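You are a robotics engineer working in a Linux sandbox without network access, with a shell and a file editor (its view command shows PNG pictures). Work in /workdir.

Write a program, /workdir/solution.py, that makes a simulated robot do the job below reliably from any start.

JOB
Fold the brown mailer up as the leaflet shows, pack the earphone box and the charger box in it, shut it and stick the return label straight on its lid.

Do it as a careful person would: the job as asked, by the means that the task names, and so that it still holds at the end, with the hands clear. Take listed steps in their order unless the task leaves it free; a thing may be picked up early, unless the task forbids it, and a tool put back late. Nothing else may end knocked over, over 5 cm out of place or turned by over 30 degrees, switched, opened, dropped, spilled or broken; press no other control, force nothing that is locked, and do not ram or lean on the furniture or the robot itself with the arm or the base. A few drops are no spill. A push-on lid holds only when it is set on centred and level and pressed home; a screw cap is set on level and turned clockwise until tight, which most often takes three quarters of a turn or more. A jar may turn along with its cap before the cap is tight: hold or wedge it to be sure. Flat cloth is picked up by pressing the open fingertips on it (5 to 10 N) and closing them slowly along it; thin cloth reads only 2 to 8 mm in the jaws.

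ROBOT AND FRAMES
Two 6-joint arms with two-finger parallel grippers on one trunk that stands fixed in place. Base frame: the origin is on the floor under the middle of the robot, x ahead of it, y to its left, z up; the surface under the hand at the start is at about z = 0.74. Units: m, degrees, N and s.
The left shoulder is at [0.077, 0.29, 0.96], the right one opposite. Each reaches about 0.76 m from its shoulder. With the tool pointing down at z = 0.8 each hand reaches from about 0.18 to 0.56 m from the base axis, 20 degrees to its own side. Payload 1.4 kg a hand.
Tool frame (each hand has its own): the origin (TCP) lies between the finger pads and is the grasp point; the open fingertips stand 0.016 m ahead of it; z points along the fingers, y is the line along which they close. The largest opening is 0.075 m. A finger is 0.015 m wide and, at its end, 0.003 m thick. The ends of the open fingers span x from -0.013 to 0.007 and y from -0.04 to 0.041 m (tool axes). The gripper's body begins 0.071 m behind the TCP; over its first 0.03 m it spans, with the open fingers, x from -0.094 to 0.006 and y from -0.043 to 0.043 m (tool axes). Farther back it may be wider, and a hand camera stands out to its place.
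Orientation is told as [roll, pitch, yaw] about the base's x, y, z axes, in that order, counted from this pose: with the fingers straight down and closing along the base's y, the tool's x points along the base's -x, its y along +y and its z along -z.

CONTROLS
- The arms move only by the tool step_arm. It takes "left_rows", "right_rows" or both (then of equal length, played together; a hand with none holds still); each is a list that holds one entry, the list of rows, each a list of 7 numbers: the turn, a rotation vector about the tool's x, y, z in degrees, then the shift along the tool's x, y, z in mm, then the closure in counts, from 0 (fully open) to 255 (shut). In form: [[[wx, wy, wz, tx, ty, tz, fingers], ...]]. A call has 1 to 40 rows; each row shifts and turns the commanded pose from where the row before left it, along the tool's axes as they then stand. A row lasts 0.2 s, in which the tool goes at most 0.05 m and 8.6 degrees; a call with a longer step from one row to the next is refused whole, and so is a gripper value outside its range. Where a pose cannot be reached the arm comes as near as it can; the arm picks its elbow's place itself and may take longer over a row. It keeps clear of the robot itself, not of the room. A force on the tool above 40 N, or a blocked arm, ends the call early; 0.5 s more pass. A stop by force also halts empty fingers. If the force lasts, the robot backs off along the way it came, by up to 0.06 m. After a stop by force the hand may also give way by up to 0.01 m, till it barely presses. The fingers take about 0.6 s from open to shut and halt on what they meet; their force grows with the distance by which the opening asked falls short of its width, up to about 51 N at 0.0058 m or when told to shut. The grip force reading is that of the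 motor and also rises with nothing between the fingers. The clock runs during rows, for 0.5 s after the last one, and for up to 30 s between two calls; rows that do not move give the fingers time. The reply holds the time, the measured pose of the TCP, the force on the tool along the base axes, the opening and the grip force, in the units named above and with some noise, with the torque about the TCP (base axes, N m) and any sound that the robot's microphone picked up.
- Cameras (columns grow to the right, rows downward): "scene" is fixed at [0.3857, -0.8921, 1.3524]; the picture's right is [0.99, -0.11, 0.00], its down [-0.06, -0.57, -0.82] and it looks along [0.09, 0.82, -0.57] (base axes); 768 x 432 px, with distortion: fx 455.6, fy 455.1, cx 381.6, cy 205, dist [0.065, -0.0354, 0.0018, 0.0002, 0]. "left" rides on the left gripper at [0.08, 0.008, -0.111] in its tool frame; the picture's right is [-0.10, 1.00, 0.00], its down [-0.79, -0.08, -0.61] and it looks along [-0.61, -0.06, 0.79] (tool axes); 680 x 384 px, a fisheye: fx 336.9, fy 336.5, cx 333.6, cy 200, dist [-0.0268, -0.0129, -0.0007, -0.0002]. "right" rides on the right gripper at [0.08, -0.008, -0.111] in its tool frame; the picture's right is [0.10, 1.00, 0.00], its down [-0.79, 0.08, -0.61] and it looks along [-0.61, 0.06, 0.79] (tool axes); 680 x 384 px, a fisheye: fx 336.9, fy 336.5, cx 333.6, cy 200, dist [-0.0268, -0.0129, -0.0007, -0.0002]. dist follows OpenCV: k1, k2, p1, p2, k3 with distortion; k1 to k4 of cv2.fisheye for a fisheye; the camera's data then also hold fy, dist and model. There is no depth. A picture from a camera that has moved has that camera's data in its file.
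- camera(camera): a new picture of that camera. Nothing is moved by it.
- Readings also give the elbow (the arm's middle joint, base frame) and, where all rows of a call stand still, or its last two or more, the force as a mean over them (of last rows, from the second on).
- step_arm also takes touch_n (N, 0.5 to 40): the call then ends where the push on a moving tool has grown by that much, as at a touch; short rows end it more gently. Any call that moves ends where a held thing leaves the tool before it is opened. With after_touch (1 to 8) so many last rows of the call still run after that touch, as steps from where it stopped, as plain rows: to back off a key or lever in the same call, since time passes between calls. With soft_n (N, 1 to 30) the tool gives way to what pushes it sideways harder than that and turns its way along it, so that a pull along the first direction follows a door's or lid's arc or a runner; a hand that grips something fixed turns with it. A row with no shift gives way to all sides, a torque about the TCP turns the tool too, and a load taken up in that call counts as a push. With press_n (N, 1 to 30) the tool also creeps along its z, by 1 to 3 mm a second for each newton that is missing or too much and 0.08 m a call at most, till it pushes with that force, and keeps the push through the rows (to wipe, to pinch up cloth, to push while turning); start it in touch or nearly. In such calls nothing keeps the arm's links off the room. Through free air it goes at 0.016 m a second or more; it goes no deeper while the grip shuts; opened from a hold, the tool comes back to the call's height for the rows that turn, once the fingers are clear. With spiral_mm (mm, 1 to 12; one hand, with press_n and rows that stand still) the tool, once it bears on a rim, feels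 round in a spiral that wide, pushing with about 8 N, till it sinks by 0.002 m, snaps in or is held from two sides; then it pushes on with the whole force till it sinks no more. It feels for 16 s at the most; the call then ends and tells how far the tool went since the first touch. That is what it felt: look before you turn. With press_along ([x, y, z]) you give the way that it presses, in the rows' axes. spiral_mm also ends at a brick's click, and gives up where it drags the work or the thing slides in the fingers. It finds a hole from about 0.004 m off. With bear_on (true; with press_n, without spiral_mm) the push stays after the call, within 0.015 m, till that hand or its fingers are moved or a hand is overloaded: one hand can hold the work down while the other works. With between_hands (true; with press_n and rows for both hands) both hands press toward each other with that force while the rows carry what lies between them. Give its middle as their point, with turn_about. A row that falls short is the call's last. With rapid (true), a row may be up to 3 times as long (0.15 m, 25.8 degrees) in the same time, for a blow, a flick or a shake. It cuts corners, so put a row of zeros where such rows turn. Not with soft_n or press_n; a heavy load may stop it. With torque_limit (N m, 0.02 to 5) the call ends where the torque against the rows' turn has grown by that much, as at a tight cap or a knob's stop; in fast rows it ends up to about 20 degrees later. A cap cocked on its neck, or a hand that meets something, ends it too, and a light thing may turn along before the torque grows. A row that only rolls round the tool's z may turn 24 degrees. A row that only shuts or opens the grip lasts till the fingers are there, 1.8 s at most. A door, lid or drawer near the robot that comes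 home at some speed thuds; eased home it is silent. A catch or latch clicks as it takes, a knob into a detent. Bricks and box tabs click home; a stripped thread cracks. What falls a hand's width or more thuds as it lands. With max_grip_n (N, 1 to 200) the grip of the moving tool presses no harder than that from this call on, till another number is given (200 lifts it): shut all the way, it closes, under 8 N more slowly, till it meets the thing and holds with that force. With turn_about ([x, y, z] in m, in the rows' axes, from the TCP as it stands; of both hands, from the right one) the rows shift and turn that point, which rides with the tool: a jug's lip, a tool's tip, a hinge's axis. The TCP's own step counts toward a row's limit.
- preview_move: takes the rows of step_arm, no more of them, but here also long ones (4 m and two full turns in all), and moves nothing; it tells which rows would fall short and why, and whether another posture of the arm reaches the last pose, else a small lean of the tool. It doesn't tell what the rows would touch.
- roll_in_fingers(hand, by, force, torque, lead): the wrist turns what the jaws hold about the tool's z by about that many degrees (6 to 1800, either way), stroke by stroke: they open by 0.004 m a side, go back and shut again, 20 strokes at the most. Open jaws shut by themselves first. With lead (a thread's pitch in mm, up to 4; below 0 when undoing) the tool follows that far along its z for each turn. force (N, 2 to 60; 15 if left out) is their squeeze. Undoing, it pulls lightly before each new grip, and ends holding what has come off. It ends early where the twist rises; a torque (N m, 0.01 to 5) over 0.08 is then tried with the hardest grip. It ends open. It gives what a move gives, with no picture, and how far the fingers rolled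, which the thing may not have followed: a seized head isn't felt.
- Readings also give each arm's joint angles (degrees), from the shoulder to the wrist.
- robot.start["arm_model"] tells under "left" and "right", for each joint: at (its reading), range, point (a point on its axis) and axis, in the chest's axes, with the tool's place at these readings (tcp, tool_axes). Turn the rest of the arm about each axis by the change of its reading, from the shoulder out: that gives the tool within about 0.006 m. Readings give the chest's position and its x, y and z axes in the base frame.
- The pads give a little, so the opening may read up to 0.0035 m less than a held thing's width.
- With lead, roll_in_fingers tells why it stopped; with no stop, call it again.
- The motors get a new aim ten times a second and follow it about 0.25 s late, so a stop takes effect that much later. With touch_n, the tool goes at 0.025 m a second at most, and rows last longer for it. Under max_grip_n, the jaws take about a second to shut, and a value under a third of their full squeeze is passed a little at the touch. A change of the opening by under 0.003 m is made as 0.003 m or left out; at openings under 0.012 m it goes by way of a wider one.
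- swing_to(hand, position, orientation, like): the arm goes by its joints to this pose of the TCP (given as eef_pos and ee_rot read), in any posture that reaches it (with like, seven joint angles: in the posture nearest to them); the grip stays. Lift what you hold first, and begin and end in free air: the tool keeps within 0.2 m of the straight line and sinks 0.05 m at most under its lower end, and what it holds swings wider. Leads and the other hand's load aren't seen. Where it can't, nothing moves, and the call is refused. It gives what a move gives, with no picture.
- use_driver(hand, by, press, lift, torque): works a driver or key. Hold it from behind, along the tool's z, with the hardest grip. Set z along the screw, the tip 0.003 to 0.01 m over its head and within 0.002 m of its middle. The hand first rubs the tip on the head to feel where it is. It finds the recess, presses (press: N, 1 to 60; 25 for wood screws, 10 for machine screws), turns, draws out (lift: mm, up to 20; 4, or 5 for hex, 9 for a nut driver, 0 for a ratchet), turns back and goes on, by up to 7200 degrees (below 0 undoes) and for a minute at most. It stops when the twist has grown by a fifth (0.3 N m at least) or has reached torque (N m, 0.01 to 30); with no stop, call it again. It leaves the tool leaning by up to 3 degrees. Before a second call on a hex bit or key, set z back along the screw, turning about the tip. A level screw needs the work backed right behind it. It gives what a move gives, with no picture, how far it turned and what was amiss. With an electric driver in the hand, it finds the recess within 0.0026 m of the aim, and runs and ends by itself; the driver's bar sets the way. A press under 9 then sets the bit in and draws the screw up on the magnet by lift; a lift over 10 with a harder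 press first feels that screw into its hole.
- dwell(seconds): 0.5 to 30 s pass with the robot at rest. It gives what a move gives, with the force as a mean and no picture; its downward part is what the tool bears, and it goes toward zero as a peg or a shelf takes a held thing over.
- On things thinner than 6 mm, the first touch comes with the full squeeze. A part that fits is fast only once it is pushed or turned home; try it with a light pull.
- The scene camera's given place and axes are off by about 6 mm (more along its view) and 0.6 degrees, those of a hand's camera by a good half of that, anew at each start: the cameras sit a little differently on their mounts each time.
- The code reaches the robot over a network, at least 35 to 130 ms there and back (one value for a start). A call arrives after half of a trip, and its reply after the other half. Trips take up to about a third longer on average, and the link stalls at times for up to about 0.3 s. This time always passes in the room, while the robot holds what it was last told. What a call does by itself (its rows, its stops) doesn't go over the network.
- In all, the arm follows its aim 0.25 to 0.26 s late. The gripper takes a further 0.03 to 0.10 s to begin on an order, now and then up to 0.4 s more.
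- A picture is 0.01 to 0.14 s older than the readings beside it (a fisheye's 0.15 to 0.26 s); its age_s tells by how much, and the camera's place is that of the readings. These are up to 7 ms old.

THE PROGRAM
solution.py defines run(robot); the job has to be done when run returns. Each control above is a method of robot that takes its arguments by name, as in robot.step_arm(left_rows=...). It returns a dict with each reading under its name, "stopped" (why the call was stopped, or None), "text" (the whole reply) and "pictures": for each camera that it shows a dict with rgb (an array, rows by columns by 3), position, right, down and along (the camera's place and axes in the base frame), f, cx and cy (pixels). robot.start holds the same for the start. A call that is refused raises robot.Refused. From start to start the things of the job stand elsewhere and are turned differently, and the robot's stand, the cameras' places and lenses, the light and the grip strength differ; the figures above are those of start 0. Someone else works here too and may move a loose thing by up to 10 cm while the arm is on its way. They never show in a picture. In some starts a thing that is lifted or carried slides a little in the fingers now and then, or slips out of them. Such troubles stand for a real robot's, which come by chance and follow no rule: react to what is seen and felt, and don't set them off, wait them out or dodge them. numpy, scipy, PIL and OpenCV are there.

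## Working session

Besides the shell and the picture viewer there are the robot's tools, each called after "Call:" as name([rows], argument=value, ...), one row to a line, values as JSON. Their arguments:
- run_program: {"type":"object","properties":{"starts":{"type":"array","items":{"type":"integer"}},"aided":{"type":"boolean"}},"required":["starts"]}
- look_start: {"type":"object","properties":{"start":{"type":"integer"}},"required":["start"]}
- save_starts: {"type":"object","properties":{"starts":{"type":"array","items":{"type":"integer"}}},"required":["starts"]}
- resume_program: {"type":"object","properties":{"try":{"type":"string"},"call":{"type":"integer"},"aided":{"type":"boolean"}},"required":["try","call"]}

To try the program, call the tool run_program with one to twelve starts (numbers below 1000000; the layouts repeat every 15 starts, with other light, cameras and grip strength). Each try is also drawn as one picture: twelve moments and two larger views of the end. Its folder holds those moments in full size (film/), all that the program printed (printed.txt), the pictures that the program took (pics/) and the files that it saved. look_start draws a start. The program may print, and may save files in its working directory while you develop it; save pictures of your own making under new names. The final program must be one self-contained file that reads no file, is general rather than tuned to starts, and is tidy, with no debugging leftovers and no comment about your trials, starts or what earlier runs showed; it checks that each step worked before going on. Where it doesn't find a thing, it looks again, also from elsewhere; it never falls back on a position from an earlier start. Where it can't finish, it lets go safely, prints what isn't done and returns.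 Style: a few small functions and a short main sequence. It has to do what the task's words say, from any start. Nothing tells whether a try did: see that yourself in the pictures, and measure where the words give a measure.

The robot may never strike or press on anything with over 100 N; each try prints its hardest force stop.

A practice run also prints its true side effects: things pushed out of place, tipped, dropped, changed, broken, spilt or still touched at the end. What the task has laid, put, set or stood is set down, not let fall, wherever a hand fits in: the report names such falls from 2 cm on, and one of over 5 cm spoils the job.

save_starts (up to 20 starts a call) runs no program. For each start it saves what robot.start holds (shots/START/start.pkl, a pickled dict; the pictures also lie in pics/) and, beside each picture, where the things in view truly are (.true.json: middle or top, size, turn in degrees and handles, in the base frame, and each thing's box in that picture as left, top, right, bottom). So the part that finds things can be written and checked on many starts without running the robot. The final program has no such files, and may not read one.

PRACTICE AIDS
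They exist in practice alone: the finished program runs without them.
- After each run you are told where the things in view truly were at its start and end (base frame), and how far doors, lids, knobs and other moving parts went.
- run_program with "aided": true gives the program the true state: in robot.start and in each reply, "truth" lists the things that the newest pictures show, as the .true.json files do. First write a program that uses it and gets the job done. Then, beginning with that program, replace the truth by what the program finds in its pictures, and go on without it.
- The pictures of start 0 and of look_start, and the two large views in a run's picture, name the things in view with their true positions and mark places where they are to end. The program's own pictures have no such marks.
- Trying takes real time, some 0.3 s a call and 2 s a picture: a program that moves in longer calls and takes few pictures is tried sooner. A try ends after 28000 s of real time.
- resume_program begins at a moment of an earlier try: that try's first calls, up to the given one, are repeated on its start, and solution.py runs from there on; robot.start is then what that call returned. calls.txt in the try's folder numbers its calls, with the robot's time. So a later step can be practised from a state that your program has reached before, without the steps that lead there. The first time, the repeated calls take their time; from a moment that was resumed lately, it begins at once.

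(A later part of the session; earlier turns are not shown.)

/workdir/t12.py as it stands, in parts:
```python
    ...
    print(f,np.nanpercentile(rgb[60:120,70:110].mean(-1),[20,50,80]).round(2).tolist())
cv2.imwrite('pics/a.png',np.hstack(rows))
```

Call:
run_program(starts=[1019,1020,1021,1022,1025,1026,1028])

```text
start 1019: the program ran to its end; ended at 797 s after 517 calls; force stops 0; side effects: none; picture: runs/087_start1019/film.png
truly, at the start (base frame, m): brown mailer middle [0.425, -0.273, 0.741], turned -68.0 degrees; earphone box middle [0.393, 0.068, 0.749], turned 163.0 degrees; brown mailer inside top [0.429, -0.272, 0.743], turned -68.0 degrees; charger box middle [0.495, 0.078, 0.75], turned 115.0 degrees; return label middle [0.678, 0.036, 0.815], turned -88.0 degrees; brown mailer left front ear middle [0.299, -0.201, 0.741], turned to -0.0 degrees (shut 90.0, open 0.0); brown mailer front wall middle [0.342, -0.307, 0.741], turned to 0.0 degrees (shut 90.0, open 0.0); brown mailer left outer wall middle [0.377, -0.156, 0.741], turned to -0.0 degrees (shut 90.0, open 0.0); brown mailer left wall top middle [0.363, -0.122, 0.741], turned to 0.0 degrees (shut 90.0, open 0.0); brown mailer left inner wall middle [0.349, -0.088, 0.741], turned to 0.0 degrees (shut 90.0, open 0.0); brown mailer right front ear middle [0.387, -0.413, 0.741], turned to -0.0 degrees (shut 90.0, open 0.0); brown mailer left back ear middle [0.463, -0.133, 0.741], turned to 0.0 degrees (shut 90.0, open 0.0); brown mailer back wall middle [0.508, -0.239, 0.741], turned to -0.0 degrees (shut 90.0, open 0.0); brown mailer right outer wall middle [0.474, -0.39, 0.741], turned to -0.0 degrees (shut 90.0, open 0.0); brown mailer right wall top middle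 [0.488, -0.425, 0.741], turned to 0.0 degrees (shut 90.0, open 0.0); brown mailer right back ear middle [0.551, -0.346, 0.741], turned to 0.0 degrees (shut 90.0, open 0.0)
truly, at the end (base frame, m): brown mailer middle [0.406, -0.077, 0.741], turned -102.0 degrees; return label middle [0.408, -0.099, 0.808], turned -101.0 degrees; brown mailer right wall top middle [0.388, -0.166, 0.809], turned to 80.6 degrees (shut 90.0, open 0.0); brown mailer right outer wall middle [0.387, -0.169, 0.775], turned to 89.7 degrees (shut 90.0, open 0.0); brown mailer right inner wall middle [0.389, -0.162, 0.777], turned to 98.7 degrees (shut 90.0, open 0.0); brown mailer right lid wing middle [0.392, -0.152, 0.782], turned to 103.1 degrees (shut 90.0, open 0.0); brown mailer lid middle [0.407, -0.077, 0.806], turned to 91.4 degrees (shut 90.0, open 0.0); brown mailer front wall middle [0.351, -0.066, 0.775], turned to 89.4 degrees (shut 90.0, open 0.0); brown mailer tuck flap middle [0.354, -0.066, 0.774], turned to 88.2 degrees (shut 90.0, open 0.0); brown mailer back wall middle [0.461, -0.089, 0.775], turned to 91.0 degrees (shut 90.0, open 0.0); brown mailer left wall top middle [0.425, 0.011, 0.809], turned to 80.8 degrees (shut 90.0, open 0.0); brown mailer left outer wall middle [0.425, 0.014, 0.775], turned to 89.7 degrees (shut 90.0, open 0.0); brown mailer left inner wall middle [0.424, 0.007, 0.777], turned to 98.5 degrees (shut 90.0, open 0.0); brown mailer left lid wing middle [0.424, -0.002, 0.782], turned to 100.3 degrees (shut 90.0, open 0.0); orange day flag middle [0.682, 0.355, 0.77], turned -90.0 degrees; green day flag middle [0.682, 0.293, 0.77], turned -90.0 degrees
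truly, parts that move: brown mailer left front ear turns from 90 (shut) to 0 (open) degrees: -0 at the start, -69.6 to 172 on the way, 89.5 at the end; brown mailer front wall turns from 90 (shut) to 0 (open) degrees: 0 at the start, 0 to 161.5 on the way, 89.4 at the end; brown mailer left outer wall turns from 90 (shut) to 0 (open) degrees: -0 at the start, -0.5 to 90.4 on the way, 89.7 at the end; brown mailer left wall top turns from 90 (shut) to 0 (open) degrees: 0 at the start, -0.6 to 99.2 on the way, 80.8 at the end; brown mailer left inner wall turns from 90 (shut) to 0 (open) degrees: 0 at the start, 0 to 110.7 on the way, 98.5 at the end; brown mailer right front ear turns from 90 (shut) to 0 (open) degrees: -0 at the start, -69.6 to 172 on the way, 89.5 at the end; brown mailer left back ear turns from 90 (shut) to 0 (open) degrees: 0 at the start, -18 to 147.9 on the way, 89.5 at the end; brown mailer back wall turns from 90 (shut) to 0 (open) degrees: -0 at the start, -0 to 145.6 on the way, 91 at the end

start 1020: the program ran to its end; ended at 930 s after 626 calls; force stops 1, the hardest at 40 N; side effects: none; picture: runs/087_start1020/film.png
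truly, at the start (base frame, m): brown mailer middle [0.408, -0.189, 0.741], turned -163.0 degrees; earphone box middle [0.379, 0.149, 0.749], turned -128.0 degrees; brown mailer inside top [0.41, -0.192, 0.743], turned -163.0 degrees; charger box middle [0.389, 0.008, 0.75], turned 146.0 degrees; return label middle [0.587, 0.131, 0.815], turned -89.0 degrees; brown mailer right front ear middle [0.273, -0.137, 0.741], turned to -0.0 degrees (shut 90.0, open 0.0); brown mailer right outer wall middle [0.287, -0.226, 0.741], turned to -0.0 degrees (shut 90.0, open 0.0); brown mailer right wall top middle [0.252, -0.236, 0.741], turned to -0.0 degrees (shut 90.0, open 0.0); brown mailer front wall middle [0.382, -0.103, 0.741], turned to 0.0 degrees (shut 90.0, open 0.0); brown mailer right inner wall middle [0.217, -0.247, 0.741], turned to -0.0 degrees (shut 90.0, open 0.0); brown mailer right back ear middle [0.324, -0.307, 0.741], turned to 0.0 degrees (shut 90.0, open 0.0); brown mailer back wall middle [0.435, -0.275, 0.741], turned to -0.0 degrees (shut 90.0, open 0.0); brown mailer left front ear middle [0.493, -0.07, 0.741], turned to -0.0 degrees (shut 90.0, open 0.0); brown mailer left outer wall middle [0.53, -0.152, 0.741], turned to -0.0 degrees (shut 90.0, open 0.0); brown mailer right lid wing middle [0.358, -0.39, 0.741], turned to 0.0 degrees (shut 90.0, open 0.0); label feeder middle [0.627, 0.132, 0.777], turned -89.0 degrees
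truly, at the end (base frame, m): brown mailer middle [0.386, -0.068, 0.741], turned -107.0 degrees; earphone box middle [0.377, -0.093, 0.752], turned 164.0 degrees; return label middle [0.382, -0.088, 0.808], turned -106.0 degrees; brown mailer right wall top middle [0.36, -0.154, 0.809], turned to 81.5 degrees (shut 90.0, open 0.0); brown mailer right outer wall middle [0.359, -0.157, 0.775], turned to 89.6 degrees (shut 90.0, open 0.0); brown mailer right inner wall middle [0.361, -0.151, 0.777], turned to 97.8 degrees (shut 90.0, open 0.0); brown mailer right lid wing middle [0.365, -0.141, 0.782], turned to 103.1 degrees (shut 90.0, open 0.0); brown mailer lid middle [0.386, -0.068, 0.806], turned to 91.5 degrees (shut 90.0, open 0.0); brown mailer back wall middle [0.439, -0.084, 0.775], turned to 90.9 degrees (shut 90.0, open 0.0); brown mailer tuck flap middle [0.334, -0.052, 0.774], turned to 88.1 degrees (shut 90.0, open 0.0); brown mailer front wall middle [0.331, -0.052, 0.775], turned to 89.4 degrees (shut 90.0, open 0.0); brown mailer left wall top middle [0.412, 0.019, 0.809], turned to 81.8 degrees (shut 90.0, open 0.0); orange day flag middle [0.632, 0.355, 0.77], turned -90.0 degrees; brown mailer left outer wall middle [0.413, 0.022, 0.775], turned to 89.6 degrees (shut 90.0, open 0.0); green day flag middle [0.632, 0.293, 0.77], turned -90.0 degrees; brown mailer left inner wall middle [0.411, 0.015, 0.777], turned to 97.5 degrees (shut 90.0, open 0.0)
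truly, parts that move: brown mailer right front ear turns from 90 (shut) to 0 (open) degrees: -0 at the start, -63.7 to 170.7 on the way, 89.5 at the end; brown mailer right outer wall turns from 90 (shut) to 0 (open) degrees: -0 at the start, -0.1 to 90.4 on the way, 89.6 at the end; brown mailer right wall top turns from 90 (shut) to 0 (open) degrees: -0 at the start, -0.1 to 99.4 on the way, 81.5 at the end; brown mailer front wall turns from 90 (shut) to 0 (open) degrees: 0 at the start, 0 to 160 on the way, 89.4 at the end; brown mailer right inner wall turns from 90 (shut) to 0 (open) degrees: -0 at the start, -0 to 105.1 on the way, 97.8 at the end; brown mailer right back ear turns from 90 (shut) to 0 (open) degrees: 0 at the start, -19.2 to 172 on the way, 89.5 at the end; brown mailer back wall turns from 90 (shut) to 0 (open) degrees: -0 at the start, -0.1 to 146.1 on the way, 90.9 at the end; brown mailer left front ear turns from 90 (shut) to 0 (open) degrees: -0 at the start, -63.7 to 166.3 on the way, 89.5 at the end

start 1021: the program ran to its end; ended at 755 s after 506 calls; force stops 0; side effects: none; picture: runs/087_start1021/film.png
truly, at the start (base frame, m): brown mailer middle [0.421, -0.155, 0.741], turned -119.0 degrees; earphone box middle [0.441, 0.124, 0.749], turned 139.0 degrees; brown mailer inside top [0.424, -0.157, 0.743], turned -119.0 degrees; charger box middle [0.536, 0.212, 0.75], turned 85.0 degrees; return label middle [0.625, 0.112, 0.815], turned -64.0 degrees; brown mailer front wall middle [0.343, -0.112, 0.741], turned to 0.0 degrees (shut 90.0, open 0.0); brown mailer right front ear middle [0.288, -0.213, 0.741], turned to -0.0 degrees (shut 90.0, open 0.0); brown mailer left front ear middle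 [0.399, -0.012, 0.741], turned to -0.0 degrees (shut 90.0, open 0.0); brown mailer right outer wall middle [0.359, -0.266, 0.741], turned to -0.0 degrees (shut 90.0, open 0.0); brown mailer right wall top middle [0.341, -0.298, 0.741], turned to 0.0 degrees (shut 90.0, open 0.0); brown mailer left outer wall middle [0.483, -0.044, 0.741], turned to -0.0 degrees (shut 90.0, open 0.0); brown mailer back wall middle [0.5, -0.199, 0.741], turned to -0.0 degrees (shut 90.0, open 0.0); brown mailer right inner wall middle [0.324, -0.33, 0.741], turned to 0.0 degrees (shut 90.0, open 0.0); brown mailer right back ear middle [0.443, -0.299, 0.741], turned to 0.0 degrees (shut 90.0, open 0.0); brown mailer left wall top middle [0.501, -0.012, 0.741], turned to 0.0 degrees (shut 90.0, open 0.0); brown mailer left back ear middle [0.554, -0.098, 0.741], turned to 0.0 degrees (shut 90.0, open 0.0)
truly, at the end (base frame, m): brown mailer middle [0.391, -0.079, 0.741], turned -105.0 degrees; earphone box middle [0.383, -0.106, 0.752], turned 164.0 degrees; return label middle [0.382, -0.098, 0.808], turned -104.0 degrees; brown mailer right wall top middle [0.368, -0.166, 0.809], turned to 81.0 degrees (shut 90.0, open 0.0); brown mailer right outer wall middle [0.367, -0.17, 0.775], turned to 89.7 degrees (shut 90.0, open 0.0); brown mailer right inner wall middle [0.369, -0.163, 0.777], turned to 98.3 degrees (shut 90.0, open 0.0); brown mailer right lid wing middle [0.373, -0.153, 0.782], turned to 103.1 degrees (shut 90.0, open 0.0); brown mailer lid middle [0.392, -0.079, 0.806], turned to 91.4 degrees (shut 90.0, open 0.0); brown mailer front wall middle [0.336, -0.065, 0.775], turned to 89.4 degrees (shut 90.0, open 0.0); brown mailer tuck flap middle [0.339, -0.066, 0.774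], turned to 88.2 degrees (shut 90.0, open 0.0); brown mailer back wall middle [0.445, -0.094, 0.775], turned to 91.0 degrees (shut 90.0, open 0.0); brown mailer left wall top middle [0.414, 0.008, 0.809], turned to 81.5 degrees (shut 90.0, open 0.0); brown mailer left outer wall middle [0.415, 0.011, 0.775], turned to 89.6 degrees (shut 90.0, open 0.0); brown mailer left inner wall middle [0.413, 0.004, 0.777], turned to 97.9 degrees (shut 90.0, open 0.0); brown mailer left lid wing middle [0.412, -0.004, 0.782], turned to 99.3 degrees (shut 90.0, open 0.0); green day flag middle [0.682, 0.393, 0.77], turned -90.0 degrees
truly, parts that move: brown mailer front wall turns from 90 (shut) to 0 (open) degrees: 0 at the start, -0.2 to 162.1 on the way, 89.4 at the end; brown mailer right front ear turns from 90 (shut) to 0 (open) degrees: -0 at the start, -71.6 to 172 on the way, 89.5 at the end; brown mailer left front ear turns from 90 (shut) to 0 (open) degrees: -0 at the start, -71.6 to 166.3 on the way, 89.5 at the end; brown mailer right outer wall turns from 90 (shut) to 0 (open) degrees: -0 at the start, -0.1 to 90.4 on the way, 89.7 at the end; brown mailer right wall top turns from 90 (shut) to 0 (open) degrees: 0 at the start, 0 to 99.7 on the way, 81 at the end; brown mailer left outer wall turns from 90 (shut) to 0 (open) degrees: -0 at the start, -1 to 90.4 on the way, 89.6 at the end; brown mailer back wall turns from 90 (shut) to 0 (open) degrees: -0 at the start, -0 to 146 on the way, 91 at the end; brown mailer right inner wall turns from 90 (shut) to 0 (open) degrees: 0 at the start, 0 to 105.4 on the way, 98.3 at the end

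start 1022: the program ran to its end; ended at 815 s after 534 calls; force stops 0; side effects: none; picture: runs/087_start1022/film.png
truly, at the start (base frame, m): brown mailer middle [0.476, -0.173, 0.741], turned -176.0 degrees; earphone box middle [0.359, 0.197, 0.749], turned 2.0 degrees; brown mailer inside top [0.477, -0.177, 0.743], turned -176.0 degrees; charger box middle [0.368, 0.036, 0.75], turned 29.0 degrees; return label middle [0.52, 0.122, 0.815], turned -121.0 degrees; brown mailer right wall top middle [0.313, -0.185, 0.741], turned to -0.0 degrees (shut 90.0, open 0.0); brown mailer right inner wall middle [0.277, -0.187, 0.741], turned to -0.0 degrees (shut 90.0, open 0.0); brown mailer right outer wall middle [0.35, -0.182, 0.741], turned to -0.0 degrees (shut 90.0, open 0.0); brown mailer right front ear middle [0.355, -0.093, 0.741], turned to -0.0 degrees (shut 90.0, open 0.0); brown mailer right back ear middle [0.368, -0.27, 0.741], turned to 0.0 degrees (shut 90.0, open 0.0); label feeder middle [0.555, 0.101, 0.777], turned -121.0 degrees; brown mailer front wall middle [0.47, -0.083, 0.741], turned to 0.0 degrees (shut 90.0, open 0.0); brown mailer back wall middle [0.483, -0.263, 0.741], turned to -0.0 degrees (shut 90.0, open 0.0); brown mailer right lid wing middle [0.383, -0.359, 0.741], turned to 0.0 degrees (shut 90.0, open 0.0); brown mailer lid middle [0.49, -0.351, 0.741], turned to -0.0 degrees (shut 90.0, open 0.0); brown mailer left front ear middle [0.585, -0.076, 0.741], turned to -0.0 degrees (shut 90.0, open 0.0)
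truly, at the end (base frame, m): brown mailer middle [0.394, -0.039, 0.741], turned -92.0 degrees; return label middle [0.391, -0.057, 0.808], turned -92.0 degrees; brown mailer right wall top middle [0.391, -0.129, 0.809], turned to 80.7 degrees (shut 90.0, open 0.0); brown mailer right outer wall middle [0.391, -0.132, 0.775], turned to 89.7 degrees (shut 90.0, open 0.0); brown mailer right inner wall middle [0.391, -0.125, 0.777], turned to 98.6 degrees (shut 90.0, open 0.0); brown mailer right lid wing middle [0.393, -0.115, 0.782], turned to 103.1 degrees (shut 90.0, open 0.0); brown mailer left wall top middle [0.398, 0.051, 0.809], turned to 81.2 degrees (shut 90.0, open 0.0); brown mailer lid middle [0.395, -0.039, 0.806], turned to 91.5 degrees (shut 90.0, open 0.0); brown mailer left front ear middle [0.366, 0.052, 0.774], turned to 89.5 degrees (shut 90.0, open 0.0); brown mailer left outer wall middle [0.398, 0.055, 0.775], turned to 89.7 degrees (shut 90.0, open 0.0); brown mailer left inner wall middle [0.398, 0.048, 0.777], turned to 98.1 degrees (shut 90.0, open 0.0); brown mailer front wall middle [0.338, -0.037, 0.775], turned to 89.4 degrees (shut 90.0, open 0.0); brown mailer tuck flap middle [0.341, -0.037, 0.774], turned to 88.1 degrees (shut 90.0, open 0.0); brown mailer left lid wing middle [0.399, 0.039, 0.782], turned to 99.4 degrees (shut 90.0, open 0.0); brown mailer back wall middle [0.45, -0.041, 0.775], turned to 90.9 degrees (shut 90.0, open 0.0); label feeder middle [0.555, 0.101, 0.777], turned -121.0 degrees
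truly, parts that move: brown mailer right wall top turns from 90 (shut) to 0 (open) degrees: -0 at the start, -0.1 to 99.1 on the way, 80.7 at the end; brown mailer right inner wall turns from 90 (shut) to 0 (open) degrees: -0 at the start, -0 to 106.4 on the way, 98.6 at the end; brown mailer right outer wall turns from 90 (shut) to 0 (open) degrees: -0 at the start, -0.1 to 90.4 on the way, 89.7 at the end; brown mailer right front ear turns from 90 (shut) to 0 (open) degrees: -0 at the start, -63.8 to 171.9 on the way, 89.5 at the end; brown mailer right back ear turns from 90 (shut) to 0 (open) degrees: 0 at the start, -18.6 to 172 on the way, 89.5 at the end; brown mailer front wall turns from 90 (shut) to 0 (open) degrees: 0 at the start, -0.1 to 160.1 on the way, 89.4 at the end; brown mailer back wall turns from 90 (shut) to 0 (open) degrees: -0 at the start, -0.1 to 145.8 on the way, 90.9 at the end; brown mailer right lid wing turns from 90 (shut) to 0 (open) degrees: 0 at the start, -0.1 to 172 on the way, 103.1 at the end

start 1025: the program ran to its end; ended at 841 s after 555 calls; force stops 0; side effects: none; picture: runs/087_start1025/film.png
truly, at the start (base frame, m): brown mailer middle [0.533, -0.334, 0.741], turned 27.0 degrees; earphone box middle [0.476, 0.034, 0.749], turned 94.0 degrees; brown mailer inside top [0.532, -0.33, 0.743], turned 27.0 degrees; charger box middle [0.56, 0.105, 0.75], turned -70.0 degrees; return label middle [0.658, 0.105, 0.815], turned -112.0 degrees; brown mailer left back ear middle [0.391, -0.307, 0.741], turned to 0.0 degrees (shut 90.0, open 0.0); brown mailer left lid wing middle [0.357, -0.224, 0.741], turned to 0.0 degrees (shut 90.0, open 0.0); brown mailer left wall top middle [0.388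, -0.408, 0.741], turned to -0.0 degrees (shut 90.0, open 0.0); brown mailer left outer wall middle [0.42, -0.392, 0.741], turned to -0.0 degrees (shut 90.0, open 0.0); brown mailer left inner wall middle [0.355, -0.425, 0.741], turned to -0.0 degrees (shut 90.0, open 0.0); brown mailer back wall middle [0.492, -0.253, 0.741], turned to -0.0 degrees (shut 90.0, open 0.0); brown mailer lid middle [0.452, -0.175, 0.741], turned to -0.0 degrees (shut 90.0, open 0.0); brown mailer tuck flap middle [0.413, -0.099, 0.741], turned to -0.0 degrees (shut 90.0, open 0.0); brown mailer left front ear middle [0.471, -0.465, 0.741], turned to -0.0 degrees (shut 90.0, open 0.0); brown mailer front wall middle [0.574, -0.413, 0.741], turned to 0.0 degrees (shut 90.0, open 0.0); brown mailer right lid wing middle [0.547, -0.126, 0.741], turned to 0.0 degrees (shut 90.0, open 0.0)
truly, at the end (base frame, m): return label middle [0.437, -0.145, 0.808], turned -107.0 degrees; brown mailer right wall top middle [0.41, -0.21, 0.809], turned to 81.2 degrees (shut 90.0, open 0.0); brown mailer right outer wall middle [0.409, -0.213, 0.775], turned to 89.6 degrees (shut 90.0, open 0.0); brown mailer right inner wall middle [0.411, -0.207, 0.777], turned to 98.1 degrees (shut 90.0, open 0.0); brown mailer right lid wing middle [0.415, -0.198, 0.782], turned to 103.0 degrees (shut 90.0, open 0.0); brown mailer lid middle [0.438, -0.124, 0.806], turned to 91.5 degrees (shut 90.0, open 0.0); brown mailer front wall middle [0.383, -0.107, 0.775], turned to 89.4 degrees (shut 90.0, open 0.0); brown mailer tuck flap middle [0.386, -0.108, 0.774], turned to 88.1 degrees (shut 90.0, open 0.0); brown mailer back wall middle [0.49, -0.141, 0.775], turned to 91.0 degrees (shut 90.0, open 0.0); brown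 mailer left wall top middle [0.464, -0.038, 0.809], turned to 81.4 degrees (shut 90.0, open 0.0); brown mailer left inner wall middle [0.463, -0.042, 0.777], turned to 97.9 degrees (shut 90.0, open 0.0); brown mailer left outer wall middle [0.465, -0.035, 0.775], turned to 89.6 degrees (shut 90.0, open 0.0)
truly, parts that move: brown mailer left back ear turns from 90 (shut) to 0 (open) degrees: 0 at the start, -18.1 to 158.3 on the way, 89.5 at the end; brown mailer left lid wing turns from 90 (shut) to 0 (open) degrees: 0 at the start, -1 to 172 on the way, 99.4 at the end; brown mailer left wall top turns from 90 (shut) to 0 (open) degrees: -0 at the start, -0.6 to 99.5 on the way, 81.4 at the end; brown mailer left outer wall turns from 90 (shut) to 0 (open) degrees: -0 at the start, -1.3 to 90.4 on the way, 89.6 at the end; brown mailer left inner wall turns from 90 (shut) to 0 (open) degrees: -0 at the start, -0 to 110.7 on the way, 97.9 at the end; brown mailer back wall turns from 90 (shut) to 0 (open) degrees: -0 at the start, -0 to 145.6 on the way, 91 at the end; brown mailer lid turns from 90 (shut) to 0 (open) degrees: -0 at the start, -4.1 to 91.5 on the way, 91.5 at the end; brown mailer tuck flap turns from 90 (shut) to 0 (open) degrees: -0 at the start, -0 to 133.5 on the way, 88.1 at the end

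start 1026: the program ran to its end; ended at 883 s after 563 calls; force stops 0; side effects: none; picture: runs/087_start1026/film.png
truly, at the start (base frame, m): brown mailer middle [0.508, -0.089, 0.741], turned 97.0 degrees; earphone box middle [0.27, 0.118, 0.749], turned -70.0 degrees; brown mailer inside top [0.504, -0.089, 0.743], turned 97.0 degrees; charger box middle [0.336, 0.248, 0.75], turned 39.0 degrees; return label middle [0.543, 0.187, 0.815], turned -68.0 degrees; brown mailer lid middle [0.331, -0.109, 0.741], turned to -0.0 degrees (shut 90.0, open 0.0); brown mailer tuck flap middle [0.247, -0.119, 0.741], turned to -0.0 degrees (shut 90.0, open 0.0); brown mailer right lid wing middle [0.318, -0.003, 0.741], turned to 0.0 degrees (shut 90.0, open 0.0); brown mailer back wall middle [0.418, -0.099, 0.741], turned to -0.0 degrees (shut 90.0, open 0.0); brown mailer left lid wing middle [0.343, -0.215, 0.741], turned to 0.0 degrees (shut 90.0, open 0.0); brown mailer right back ear middle [0.407, 0.015, 0.741], turned to 0.0 degrees (shut 90.0, open 0.0); brown mailer left back ear middle [0.433, -0.213, 0.741], turned to 0.0 degrees (shut 90.0, open 0.0); brown mailer right outer wall middle [0.493, 0.037, 0.741], turned to -0.0 degrees (shut 90.0, open 0.0); brown mailer right inner wall middle [0.485, 0.11, 0.741], turned to 0.0 degrees (shut 90.0, open 0.0); brown mailer left outer wall middle [0.523, -0.215, 0.741], turned to -0.0 degrees (shut 90.0, open 0.0); brown mailer right wall top middle [0.489, 0.074, 0.741], turned to 0.0 degrees (shut 90.0, open 0.0)
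truly, at the end (base frame, m): brown mailer middle [0.347, -0.05, 0.741], turned -97.0 degrees; earphone box middle [0.345, -0.078, 0.752], turned -7.0 degrees; return label middle [0.339, -0.071, 0.808], turned -96.0 degrees; brown mailer right wall top middle [0.335, -0.139, 0.809], turned to 80.7 degrees (shut 90.0, open 0.0); brown mailer right outer wall middle [0.335, -0.143, 0.775], turned to 89.7 degrees (shut 90.0, open 0.0); brown mailer right lid wing middle [0.339, -0.126, 0.782], turned to 103.1 degrees (shut 90.0, open 0.0); brown mailer lid middle [0.347, -0.05, 0.806], turned to 91.5 degrees (shut 90.0, open 0.0); brown mailer left wall top middle [0.358, 0.04, 0.809], turned to 81.9 degrees (shut 90.0, open 0.0); brown mailer back wall middle [0.402, -0.057, 0.775], turned to 90.9 degrees (shut 90.0, open 0.0); green day flag middle [0.582, 0.393, 0.77], turned -90.0 degrees; brown mailer tuck flap middle [0.293, -0.043, 0.774], turned to 88.1 degrees (shut 90.0, open 0.0); brown mailer front wall middle [0.29, -0.043, 0.775], turned to 89.5 degrees (shut 90.0, open 0.0); brown mailer left outer wall middle [0.359, 0.043, 0.775], turned to 89.5 degrees (shut 90.0, open 0.0); brown mailer left inner wall middle [0.358, 0.036, 0.777], turned to 97.4 degrees (shut 90.0, open 0.0); brown mailer left lid wing middle [0.358, 0.027, 0.782], turned to 99.2 degrees (shut 90.0, open 0.0); orange day flag middle [0.582, 0.455, 0.77], turned -90.0 degrees
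truly, parts that move: brown mailer lid turns from 90 (shut) to 0 (open) degrees: -0 at the start, -2 to 91.5 on the way, 91.5 at the end; brown mailer tuck flap turns from 90 (shut) to 0 (open) degrees: -0 at the start, -0 to 133.7 on the way, 88.1 at the end; brown mailer right lid wing turns from 90 (shut) to 0 (open) degrees: 0 at the start, 0 to 172 on the way, 103.1 at the end; brown mailer back wall turns from 90 (shut) to 0 (open) degrees: -0 at the start, -0 to 145.9 on the way, 90.9 at the end; brown mailer left lid wing turns from 90 (shut) to 0 (open) degrees: 0 at the start, -1.1 to 172 on the way, 99.2 at the end; brown mailer right back ear turns from 90 (shut) to 0 (open) degrees: 0 at the start, -18.8 to 163.4 on the way, 89.5 at the end; brown mailer left back ear turns from 90 (shut) to 0 (open) degrees: 0 at the start, -70.8 to 0.3 on the way, -70.4 at the end; brown mailer right outer wall turns from 90 (shut) to 0 (open) degrees: -0 at the start, -0.1 to 90.4 on the way, 89.7 at the end

start 1028: the program ran to its end; ended at 760 s after 519 calls; force stops 0; side effects: none; picture: runs/087_start1028/film.png
truly, at the start (base frame, m): brown mailer middle [0.346, -0.119, 0.741], turned -91.0 degrees; earphone box middle [0.285, 0.273, 0.749], turned 2.0 degrees; brown mailer inside top [0.35, -0.119, 0.743], turned -91.0 degrees; charger box middle [0.406, 0.283, 0.75], turned -30.0 degrees; return label middle [0.547, 0.166, 0.815], turned -59.0 degrees; brown mailer left front ear middle [0.259, -0.003, 0.741], turned to -0.0 degrees (shut 90.0, open 0.0); brown mailer front wall middle [0.256, -0.118, 0.741], turned to 0.0 degrees (shut 90.0, open 0.0); brown mailer left outer wall middle [0.347, 0.008, 0.741], turned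 to -0.0 degrees (shut 90.0, open 0.0); brown mailer left wall top middle [0.348, 0.045, 0.741], turned to 0.0 degrees (shut 90.0, open 0.0); brown mailer left inner wall middle [0.348, 0.081, 0.741], turned to 0.0 degrees (shut 90.0, open 0.0); brown mailer left back ear middle [0.436, -0.005, 0.741], turned to 0.0 degrees (shut 90.0, open 0.0); brown mailer back wall middle [0.436, -0.12, 0.741], turned to -0.0 degrees (shut 90.0, open 0.0); brown mailer right front ear middle [0.256, -0.233, 0.741], turned to -0.0 degrees (shut 90.0, open 0.0); brown mailer right outer wall middle [0.345, -0.246, 0.741], turned to -0.0 degrees (shut 90.0, open 0.0); label feeder middle [0.582, 0.186, 0.777], turned -59.0 degrees; brown mailer right wall top middle [0.345, -0.283, 0.741], turned to 0.0 degrees (shut 90.0, open 0.0)
truly, at the end (base frame, m): brown mailer middle [0.361, -0.068, 0.741], turned -100.0 degrees; earphone box middle [0.358, -0.094, 0.752], turned -9.0 degrees; return label middle [0.348, -0.091, 0.808], turned -99.0 degrees; brown mailer right wall top middle [0.346, -0.157, 0.809], turned to 80.8 degrees (shut 90.0, open 0.0); brown mailer right outer wall middle [0.345, -0.16, 0.775], turned to 89.7 degrees (shut 90.0, open 0.0); brown mailer right lid wing middle [0.35, -0.144, 0.782], turned to 103.1 degrees (shut 90.0, open 0.0); brown mailer lid middle [0.362, -0.068, 0.806], turned to 91.5 degrees (shut 90.0, open 0.0); brown mailer front wall middle [0.305, -0.058, 0.775], turned to 89.4 degrees (shut 90.0, open 0.0); brown mailer tuck flap middle [0.308, -0.059, 0.774], turned to 88.1 degrees (shut 90.0, open 0.0); brown mailer back wall middle [0.416, -0.078, 0.775], turned to 90.9 degrees (shut 90.0, open 0.0); brown mailer left wall top middle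 [0.377, 0.021, 0.809], turned to 81.8 degrees (shut 90.0, open 0.0); green day flag middle [0.582, 0.443, 0.77], turned -90.0 degrees; brown mailer left outer wall middle [0.377, 0.024, 0.775], turned to 89.6 degrees (shut 90.0, open 0.0); label feeder middle [0.582, 0.186, 0.777], turned -59.0 degrees; brown mailer left inner wall middle [0.376, 0.017, 0.777], turned to 97.5 degrees (shut 90.0, open 0.0); brown mailer left lid wing middle [0.376, 0.009, 0.782], turned to 99.0 degrees (shut 90.0, open 0.0)
truly, parts that move: brown mailer left front ear turns from 90 (shut) to 0 (open) degrees: -0 at the start, -72.9 to 165.5 on the way, 89.5 at the end; brown mailer front wall turns from 90 (shut) to 0 (open) degrees: 0 at the start, 0 to 162.4 on the way, 89.4 at the end; brown mailer left outer wall turns from 90 (shut) to 0 (open) degrees: -0 at the start, -0.9 to 90.4 on the way, 89.6 at the end; brown mailer left wall top turns from 90 (shut) to 0 (open) degrees: 0 at the start, -0.6 to 99.2 on the way, 81.8 at the end; brown mailer left inner wall turns from 90 (shut) to 0 (open) degrees: 0 at the start, 0 to 109.4 on the way, 97.5 at the end; brown mailer left back ear turns from 90 (shut) to 0 (open) degrees: 0 at the start, -18.7 to 157.6 on the way, 89.5 at the end; brown mailer back wall turns from 90 (shut) to 0 (open) degrees: -0 at the start, -0 to 145.9 on the way, 90.9 at the end; brown mailer right front ear turns from 90 (shut) to 0 (open) degrees: -0 at the start, -72.9 to 169.6 on the way, 89.5 at the end
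```

View /workdir/runs/087_start1026/film.png

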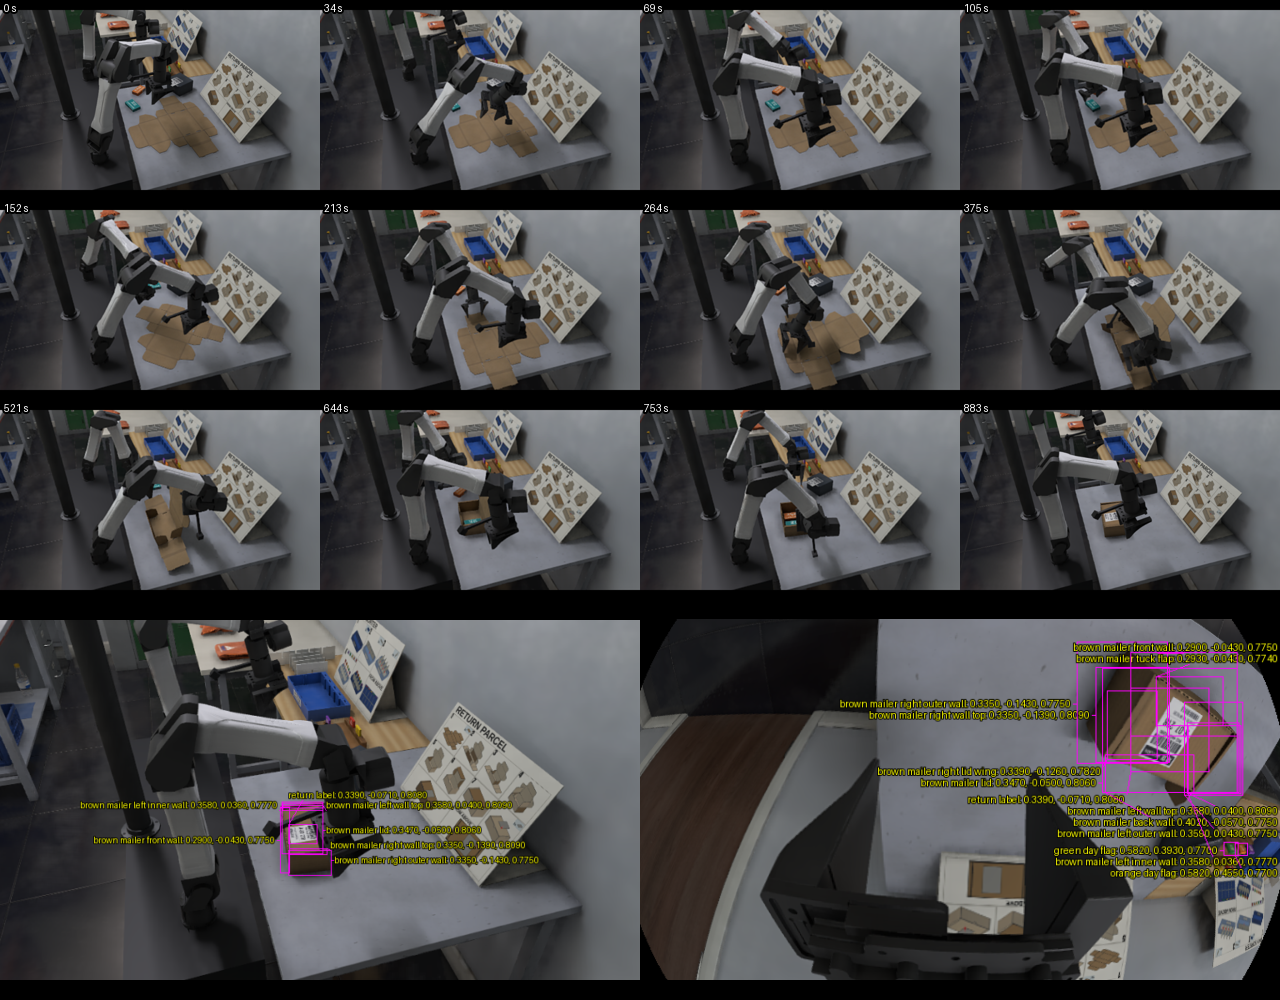

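```bash
cd /workdir; ls runs/087_start1026 runs/087_start1026/film; ls runs/087_start1026/pics | grep png | tr '\n' ' '; cat runs/087_start*/printed.txt; sed -n 1,3p runs/087_start1026/calls.txt | cut -c1-400
```

```text
runs/087_start1026:
calls.txt
film
film.png
pics
printed.txt
solution.py

runs/087_start1026/film:
00_0s.png
01_34s.png
02_69s.png
03_105s.png
04_152s.png
05_213s.png
06_264s.png
07_375s.png
08_521s.png
09_644s.png
10_753s.png
11_883s.png
000_left.png 000_right.png 000_scene.png 001_scene.png 005_right.png 009_right.png 012_right.png 016_right.png 020_right.png 023_right.png 027_right.png 031_right.png 034_right.png 039_left.png 043_left.png 046_left.png 051_left.png 055_left.png 058_left.png 062_left.png 066_left.png 069_left.png 075_right.png 079_right.png 082_left.png 086_left.png 089_scene.png 093_left.png 096_left.png 110_right.png 116_right.png 123_right.png 131_right.png 138_right.png 145_right.png 152_right.png 159_right.png 162_right.png 166_left.png 171_right.png 174_right.png 187_right.png 190_right.png 193_right.png 208_right.png 211_right.png 225_right.png 229_right.png 232_right.png 241_right.png 244_right.png 254_right.png 257_right.png 260_right.png 265_left.png 275_left.png 277_left.png 290_right.png 294_left.png 304_left.png 306_left.png 316_right.png 319_right.png 322_right.png 328_right.png 334_right.png 341_right.png 346_left.png 374_right.png 398_right.png 405_left.png 408_left.png 411_left.png 416_left.png 419_left.png 422_left.png 427_left.png 432_left.png 435_left.png 438_left.png 443_left.png 446_left.png 449_left.png 454_left.png 458_left.png 462_left.png 467_right.png 470_right.png 486_right.png 489_right.png 492_right.png 511_left.png 514_left.png 536_left.png 539_right.png 542_right.png 551_left.png 561_right.png 566_right.png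 576_right.png 580_right.png 593_right.png 595_right.png 613_right.png 615_right.png 1 0.1 s camera
2 2.4 s step_arm
3 4.1 s step_arm
```

```bash
cd /workdir && cat > pm.py <<'EOF'
# montage of a run's own pictures: pm.py RUNDIR cols scale n1 n2 ...
import sys,glob,cv2,numpy as np
d='runs/'+sys.argv[1]; cols=int(sys.argv[2]); sc=float(sys.argv[3]); ims=[]
for a in sys.argv[4:]:
    f=glob.glob('%s/pics/%03d_*.png'%(d,int(a)))[0]; im=cv2.imread(f)
    im=np.uint8(255*(im/255)**.75); im=cv2.resize(im,(int(680*sc),int(384*sc)),interpolation=cv2.INTER_AREA); cv2.putText(im,f.split('/')[-1][:-4],(4,16),0,.55,(0,0,255),2); ims.append(im)
ims+=[ims[0]*0]*(-len(ims)%cols)
cv2.imwrite('pics/a.png',np.vstack([np.hstack(ims[i:i+cols]) for i in range(0,len(ims),cols)]))
EOF
python3 pm.py 087_start1026 3 .8 232 241 257 260 265 275 277 290 294 304 306 316; cat runs/087_start1026/pics/294_left.json; sed -n 205,300p runs/087_start1026/calls.txt | tr '\n' ';' | cut -c1-3000
```

```text
{"position": [0.3453, 0.1067, 0.9134], "right": [0.9876, 0.1559, 0.0223], "down": [0.0369, -0.366, 0.9299], "along": [0.1532, -0.9175, -0.3673], "f": 336.9, "cx": 333.6, "cy": 200.0, "fy": 336.5, "dist": [-0.0268, -0.0129, -0.0007, -0.0002], "model": "fisheye", "age_s": 0.213}205 321.5 s step_arm;206 321.6 s camera;207 327.2 s step_arm;208 328.0 s step_arm;209 328.1 s camera;210 332.5 s step_arm;211 337.1 s step_arm;212 339.6 s step_arm;213 344.9 s step_arm;214 349.7 s step_arm;215 352.1 s step_arm;216 353.6 s step_arm;217 354.4 s step_arm;218 354.5 s camera;219 355.6 s step_arm;220 355.7 s camera;221 357.4 s step_arm;222 358.2 s step_arm;223 358.3 s camera;224 361.7 s step_arm;225 364.3 s step_arm;226 365.6 s step_arm;227 366.4 s step_arm;228 366.5 s camera;229 370.7 s step_arm;230 375.4 s step_arm;231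 377.8 s step_arm;232 382.9 s step_arm;233 387.8 s step_arm;234 390.2 s step_arm;235 391.6 s step_arm;236 392.4 s step_arm;237 392.5 s camera;238 393.7 s step_arm;239 393.8 s camera;240 395.4 s step_arm;241 396.6 s step_arm;242 398.6 s step_arm;243 403.0 s step_arm;244 404.4 s step_arm;245 405.5 s step_arm;246 407.5 s step_arm;247 412.6 s step_arm;248 416.0 s step_arm;249 416.8 s step_arm;250 416.9 s camera;251 420.3 s step_arm;252 423.4 s step_arm;253 424.2 s step_arm;254 424.4 s camera;255 428.6 s step_arm;256 433.2 s step_arm;257 435.7 s step_arm;258 440.7 s step_arm;259 445.6 s step_arm;260 448.0 s step_arm;261 449.4 s step_arm;262 450.3 s step_arm;263 450.4 s camera;264 451.5 s step_arm;265 451.6 s camera;266 454.6 s step_arm;267 457.5 s step_arm;268 460.7 s step_arm;269 463.9 s step_arm;270 467.0 s step_arm;271 469.3 s step_arm;272 472.5 s step_arm;273 473.4 s step_arm;274 473.5 s camera;275 475.8 s step_arm;276 476.6 s step_arm;277 476.7 s camera;278 479.0 s step_arm;279 479.9 s step_arm;280 479.9 s camera;281 482.0 s step_arm;282 483.4 s step_arm;283 485.7 s step_arm;284 487.9 s step_arm;285 488.8 s step_arm;286 488.9 s camera;287 490.9 s step_arm;288 493.0 s step_arm;289 496.6 s step_arm;290 497.5 s step_arm;291 497.6 s camera;292 499.4 s step_arm;293 501.0 s step_arm;294 502.8 s step_arm;295 504.7 s step_arm;296 507.1 s step_arm;297 507.9 s step_arm;298 508.0 s camera;299 510.2 s step_arm;300 512.4 s step_arm;
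```

View /workdir/pics/a.png

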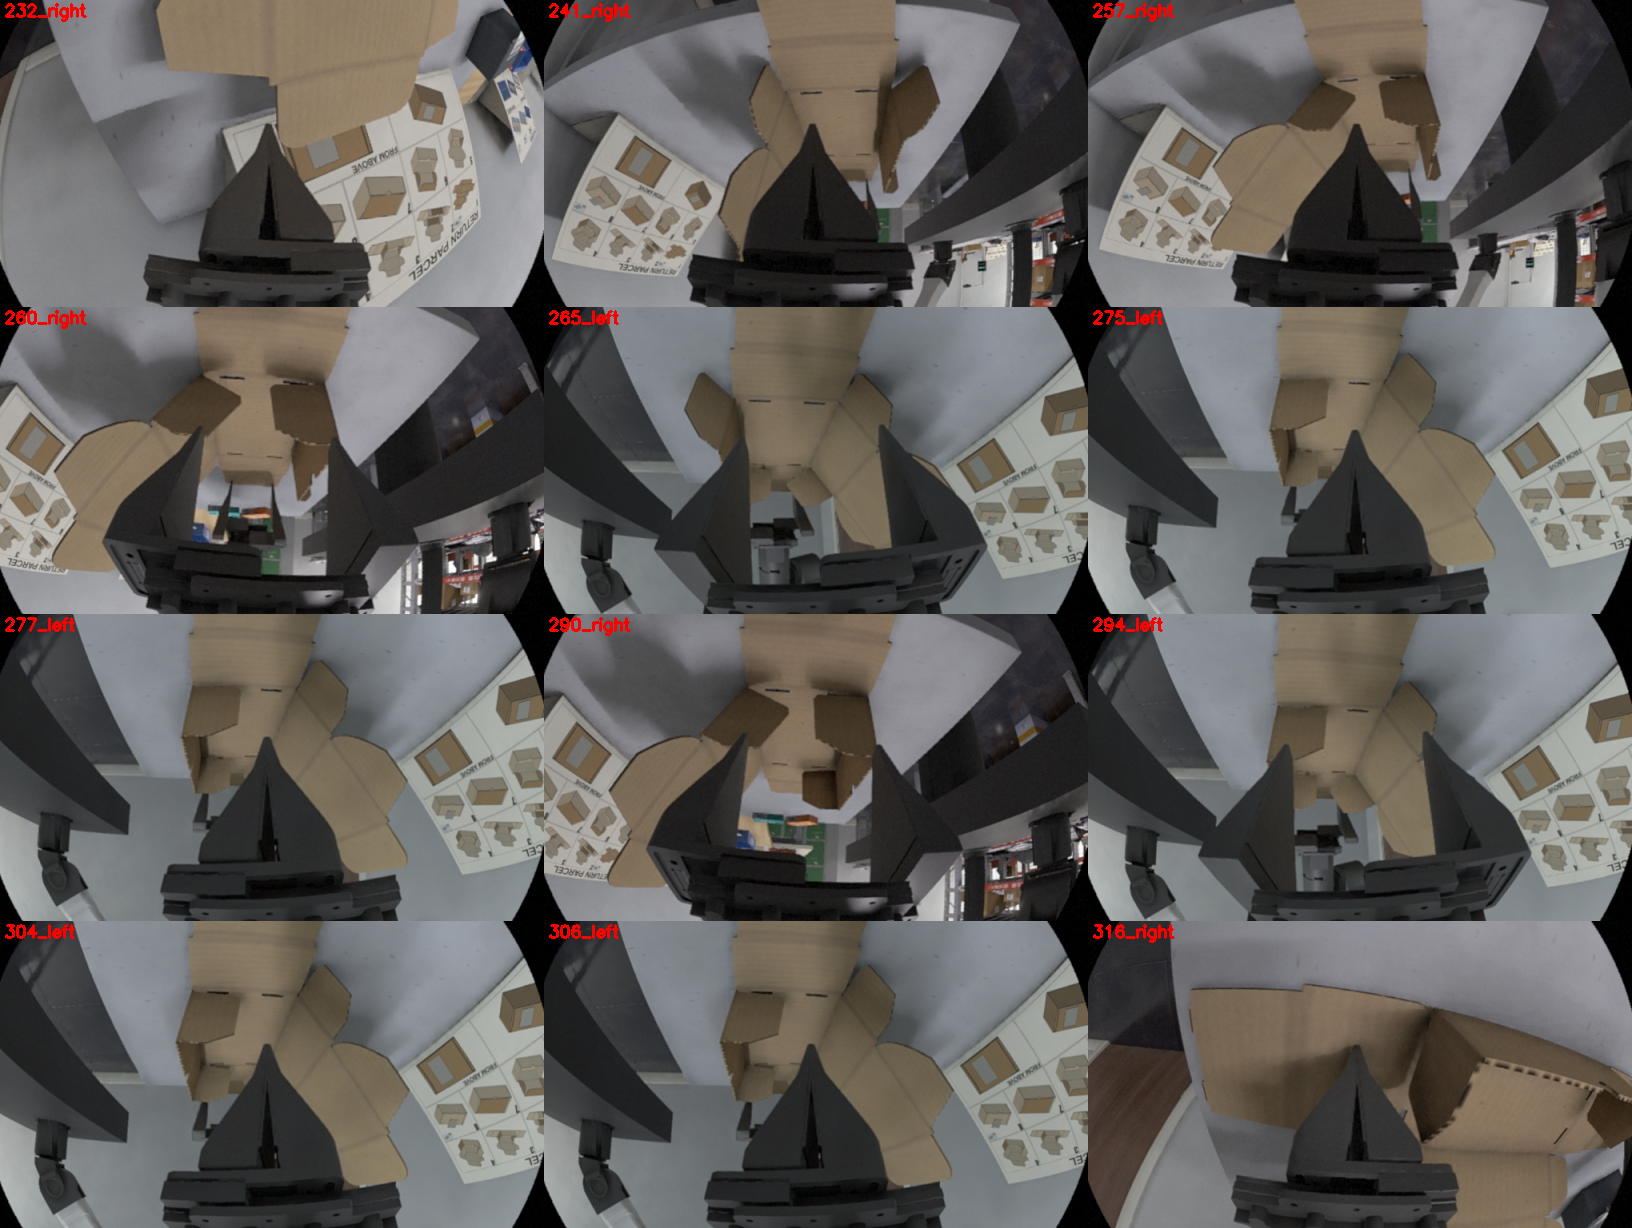

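```bash
cd /workdir && cat > ends.py <<'EOF'
# the last own picture of each try of a run
import sys,glob,cv2,numpy as np
ims=[]
for d in sorted(glob.glob('runs/%s_*'%sys.argv[1])):
    f=sorted(glob.glob(d+'/pics/*_right.png'))[-1]; im=cv2.imread(f)[:300,90:590]
    im=np.uint8(255*(im/255)**.7); im=cv2.resize(im,(425,255),interpolation=cv2.INTER_AREA); cv2.putText(im,d[14:],(4,16),0,.55,(0,0,255),2); ims.append(im)
cols=4; ims+=[ims[0]*0]*(-len(ims)%cols)
cv2.imwrite('pics/a.png',np.vstack([np.hstack(ims[i:i+cols]) for i in range(0,len(ims),cols)]))
EOF
python3 ends.py 087; cp pics/a.png pics/b.png; python3 ends.py 085; python3 -c "
import cv2,numpy as np; cv2.imwrite('pics/a.png',np.vstack([cv2.imread('pics/b.png'),cv2.imread('pics/a.png')]))"
```

```text
(no output)
```

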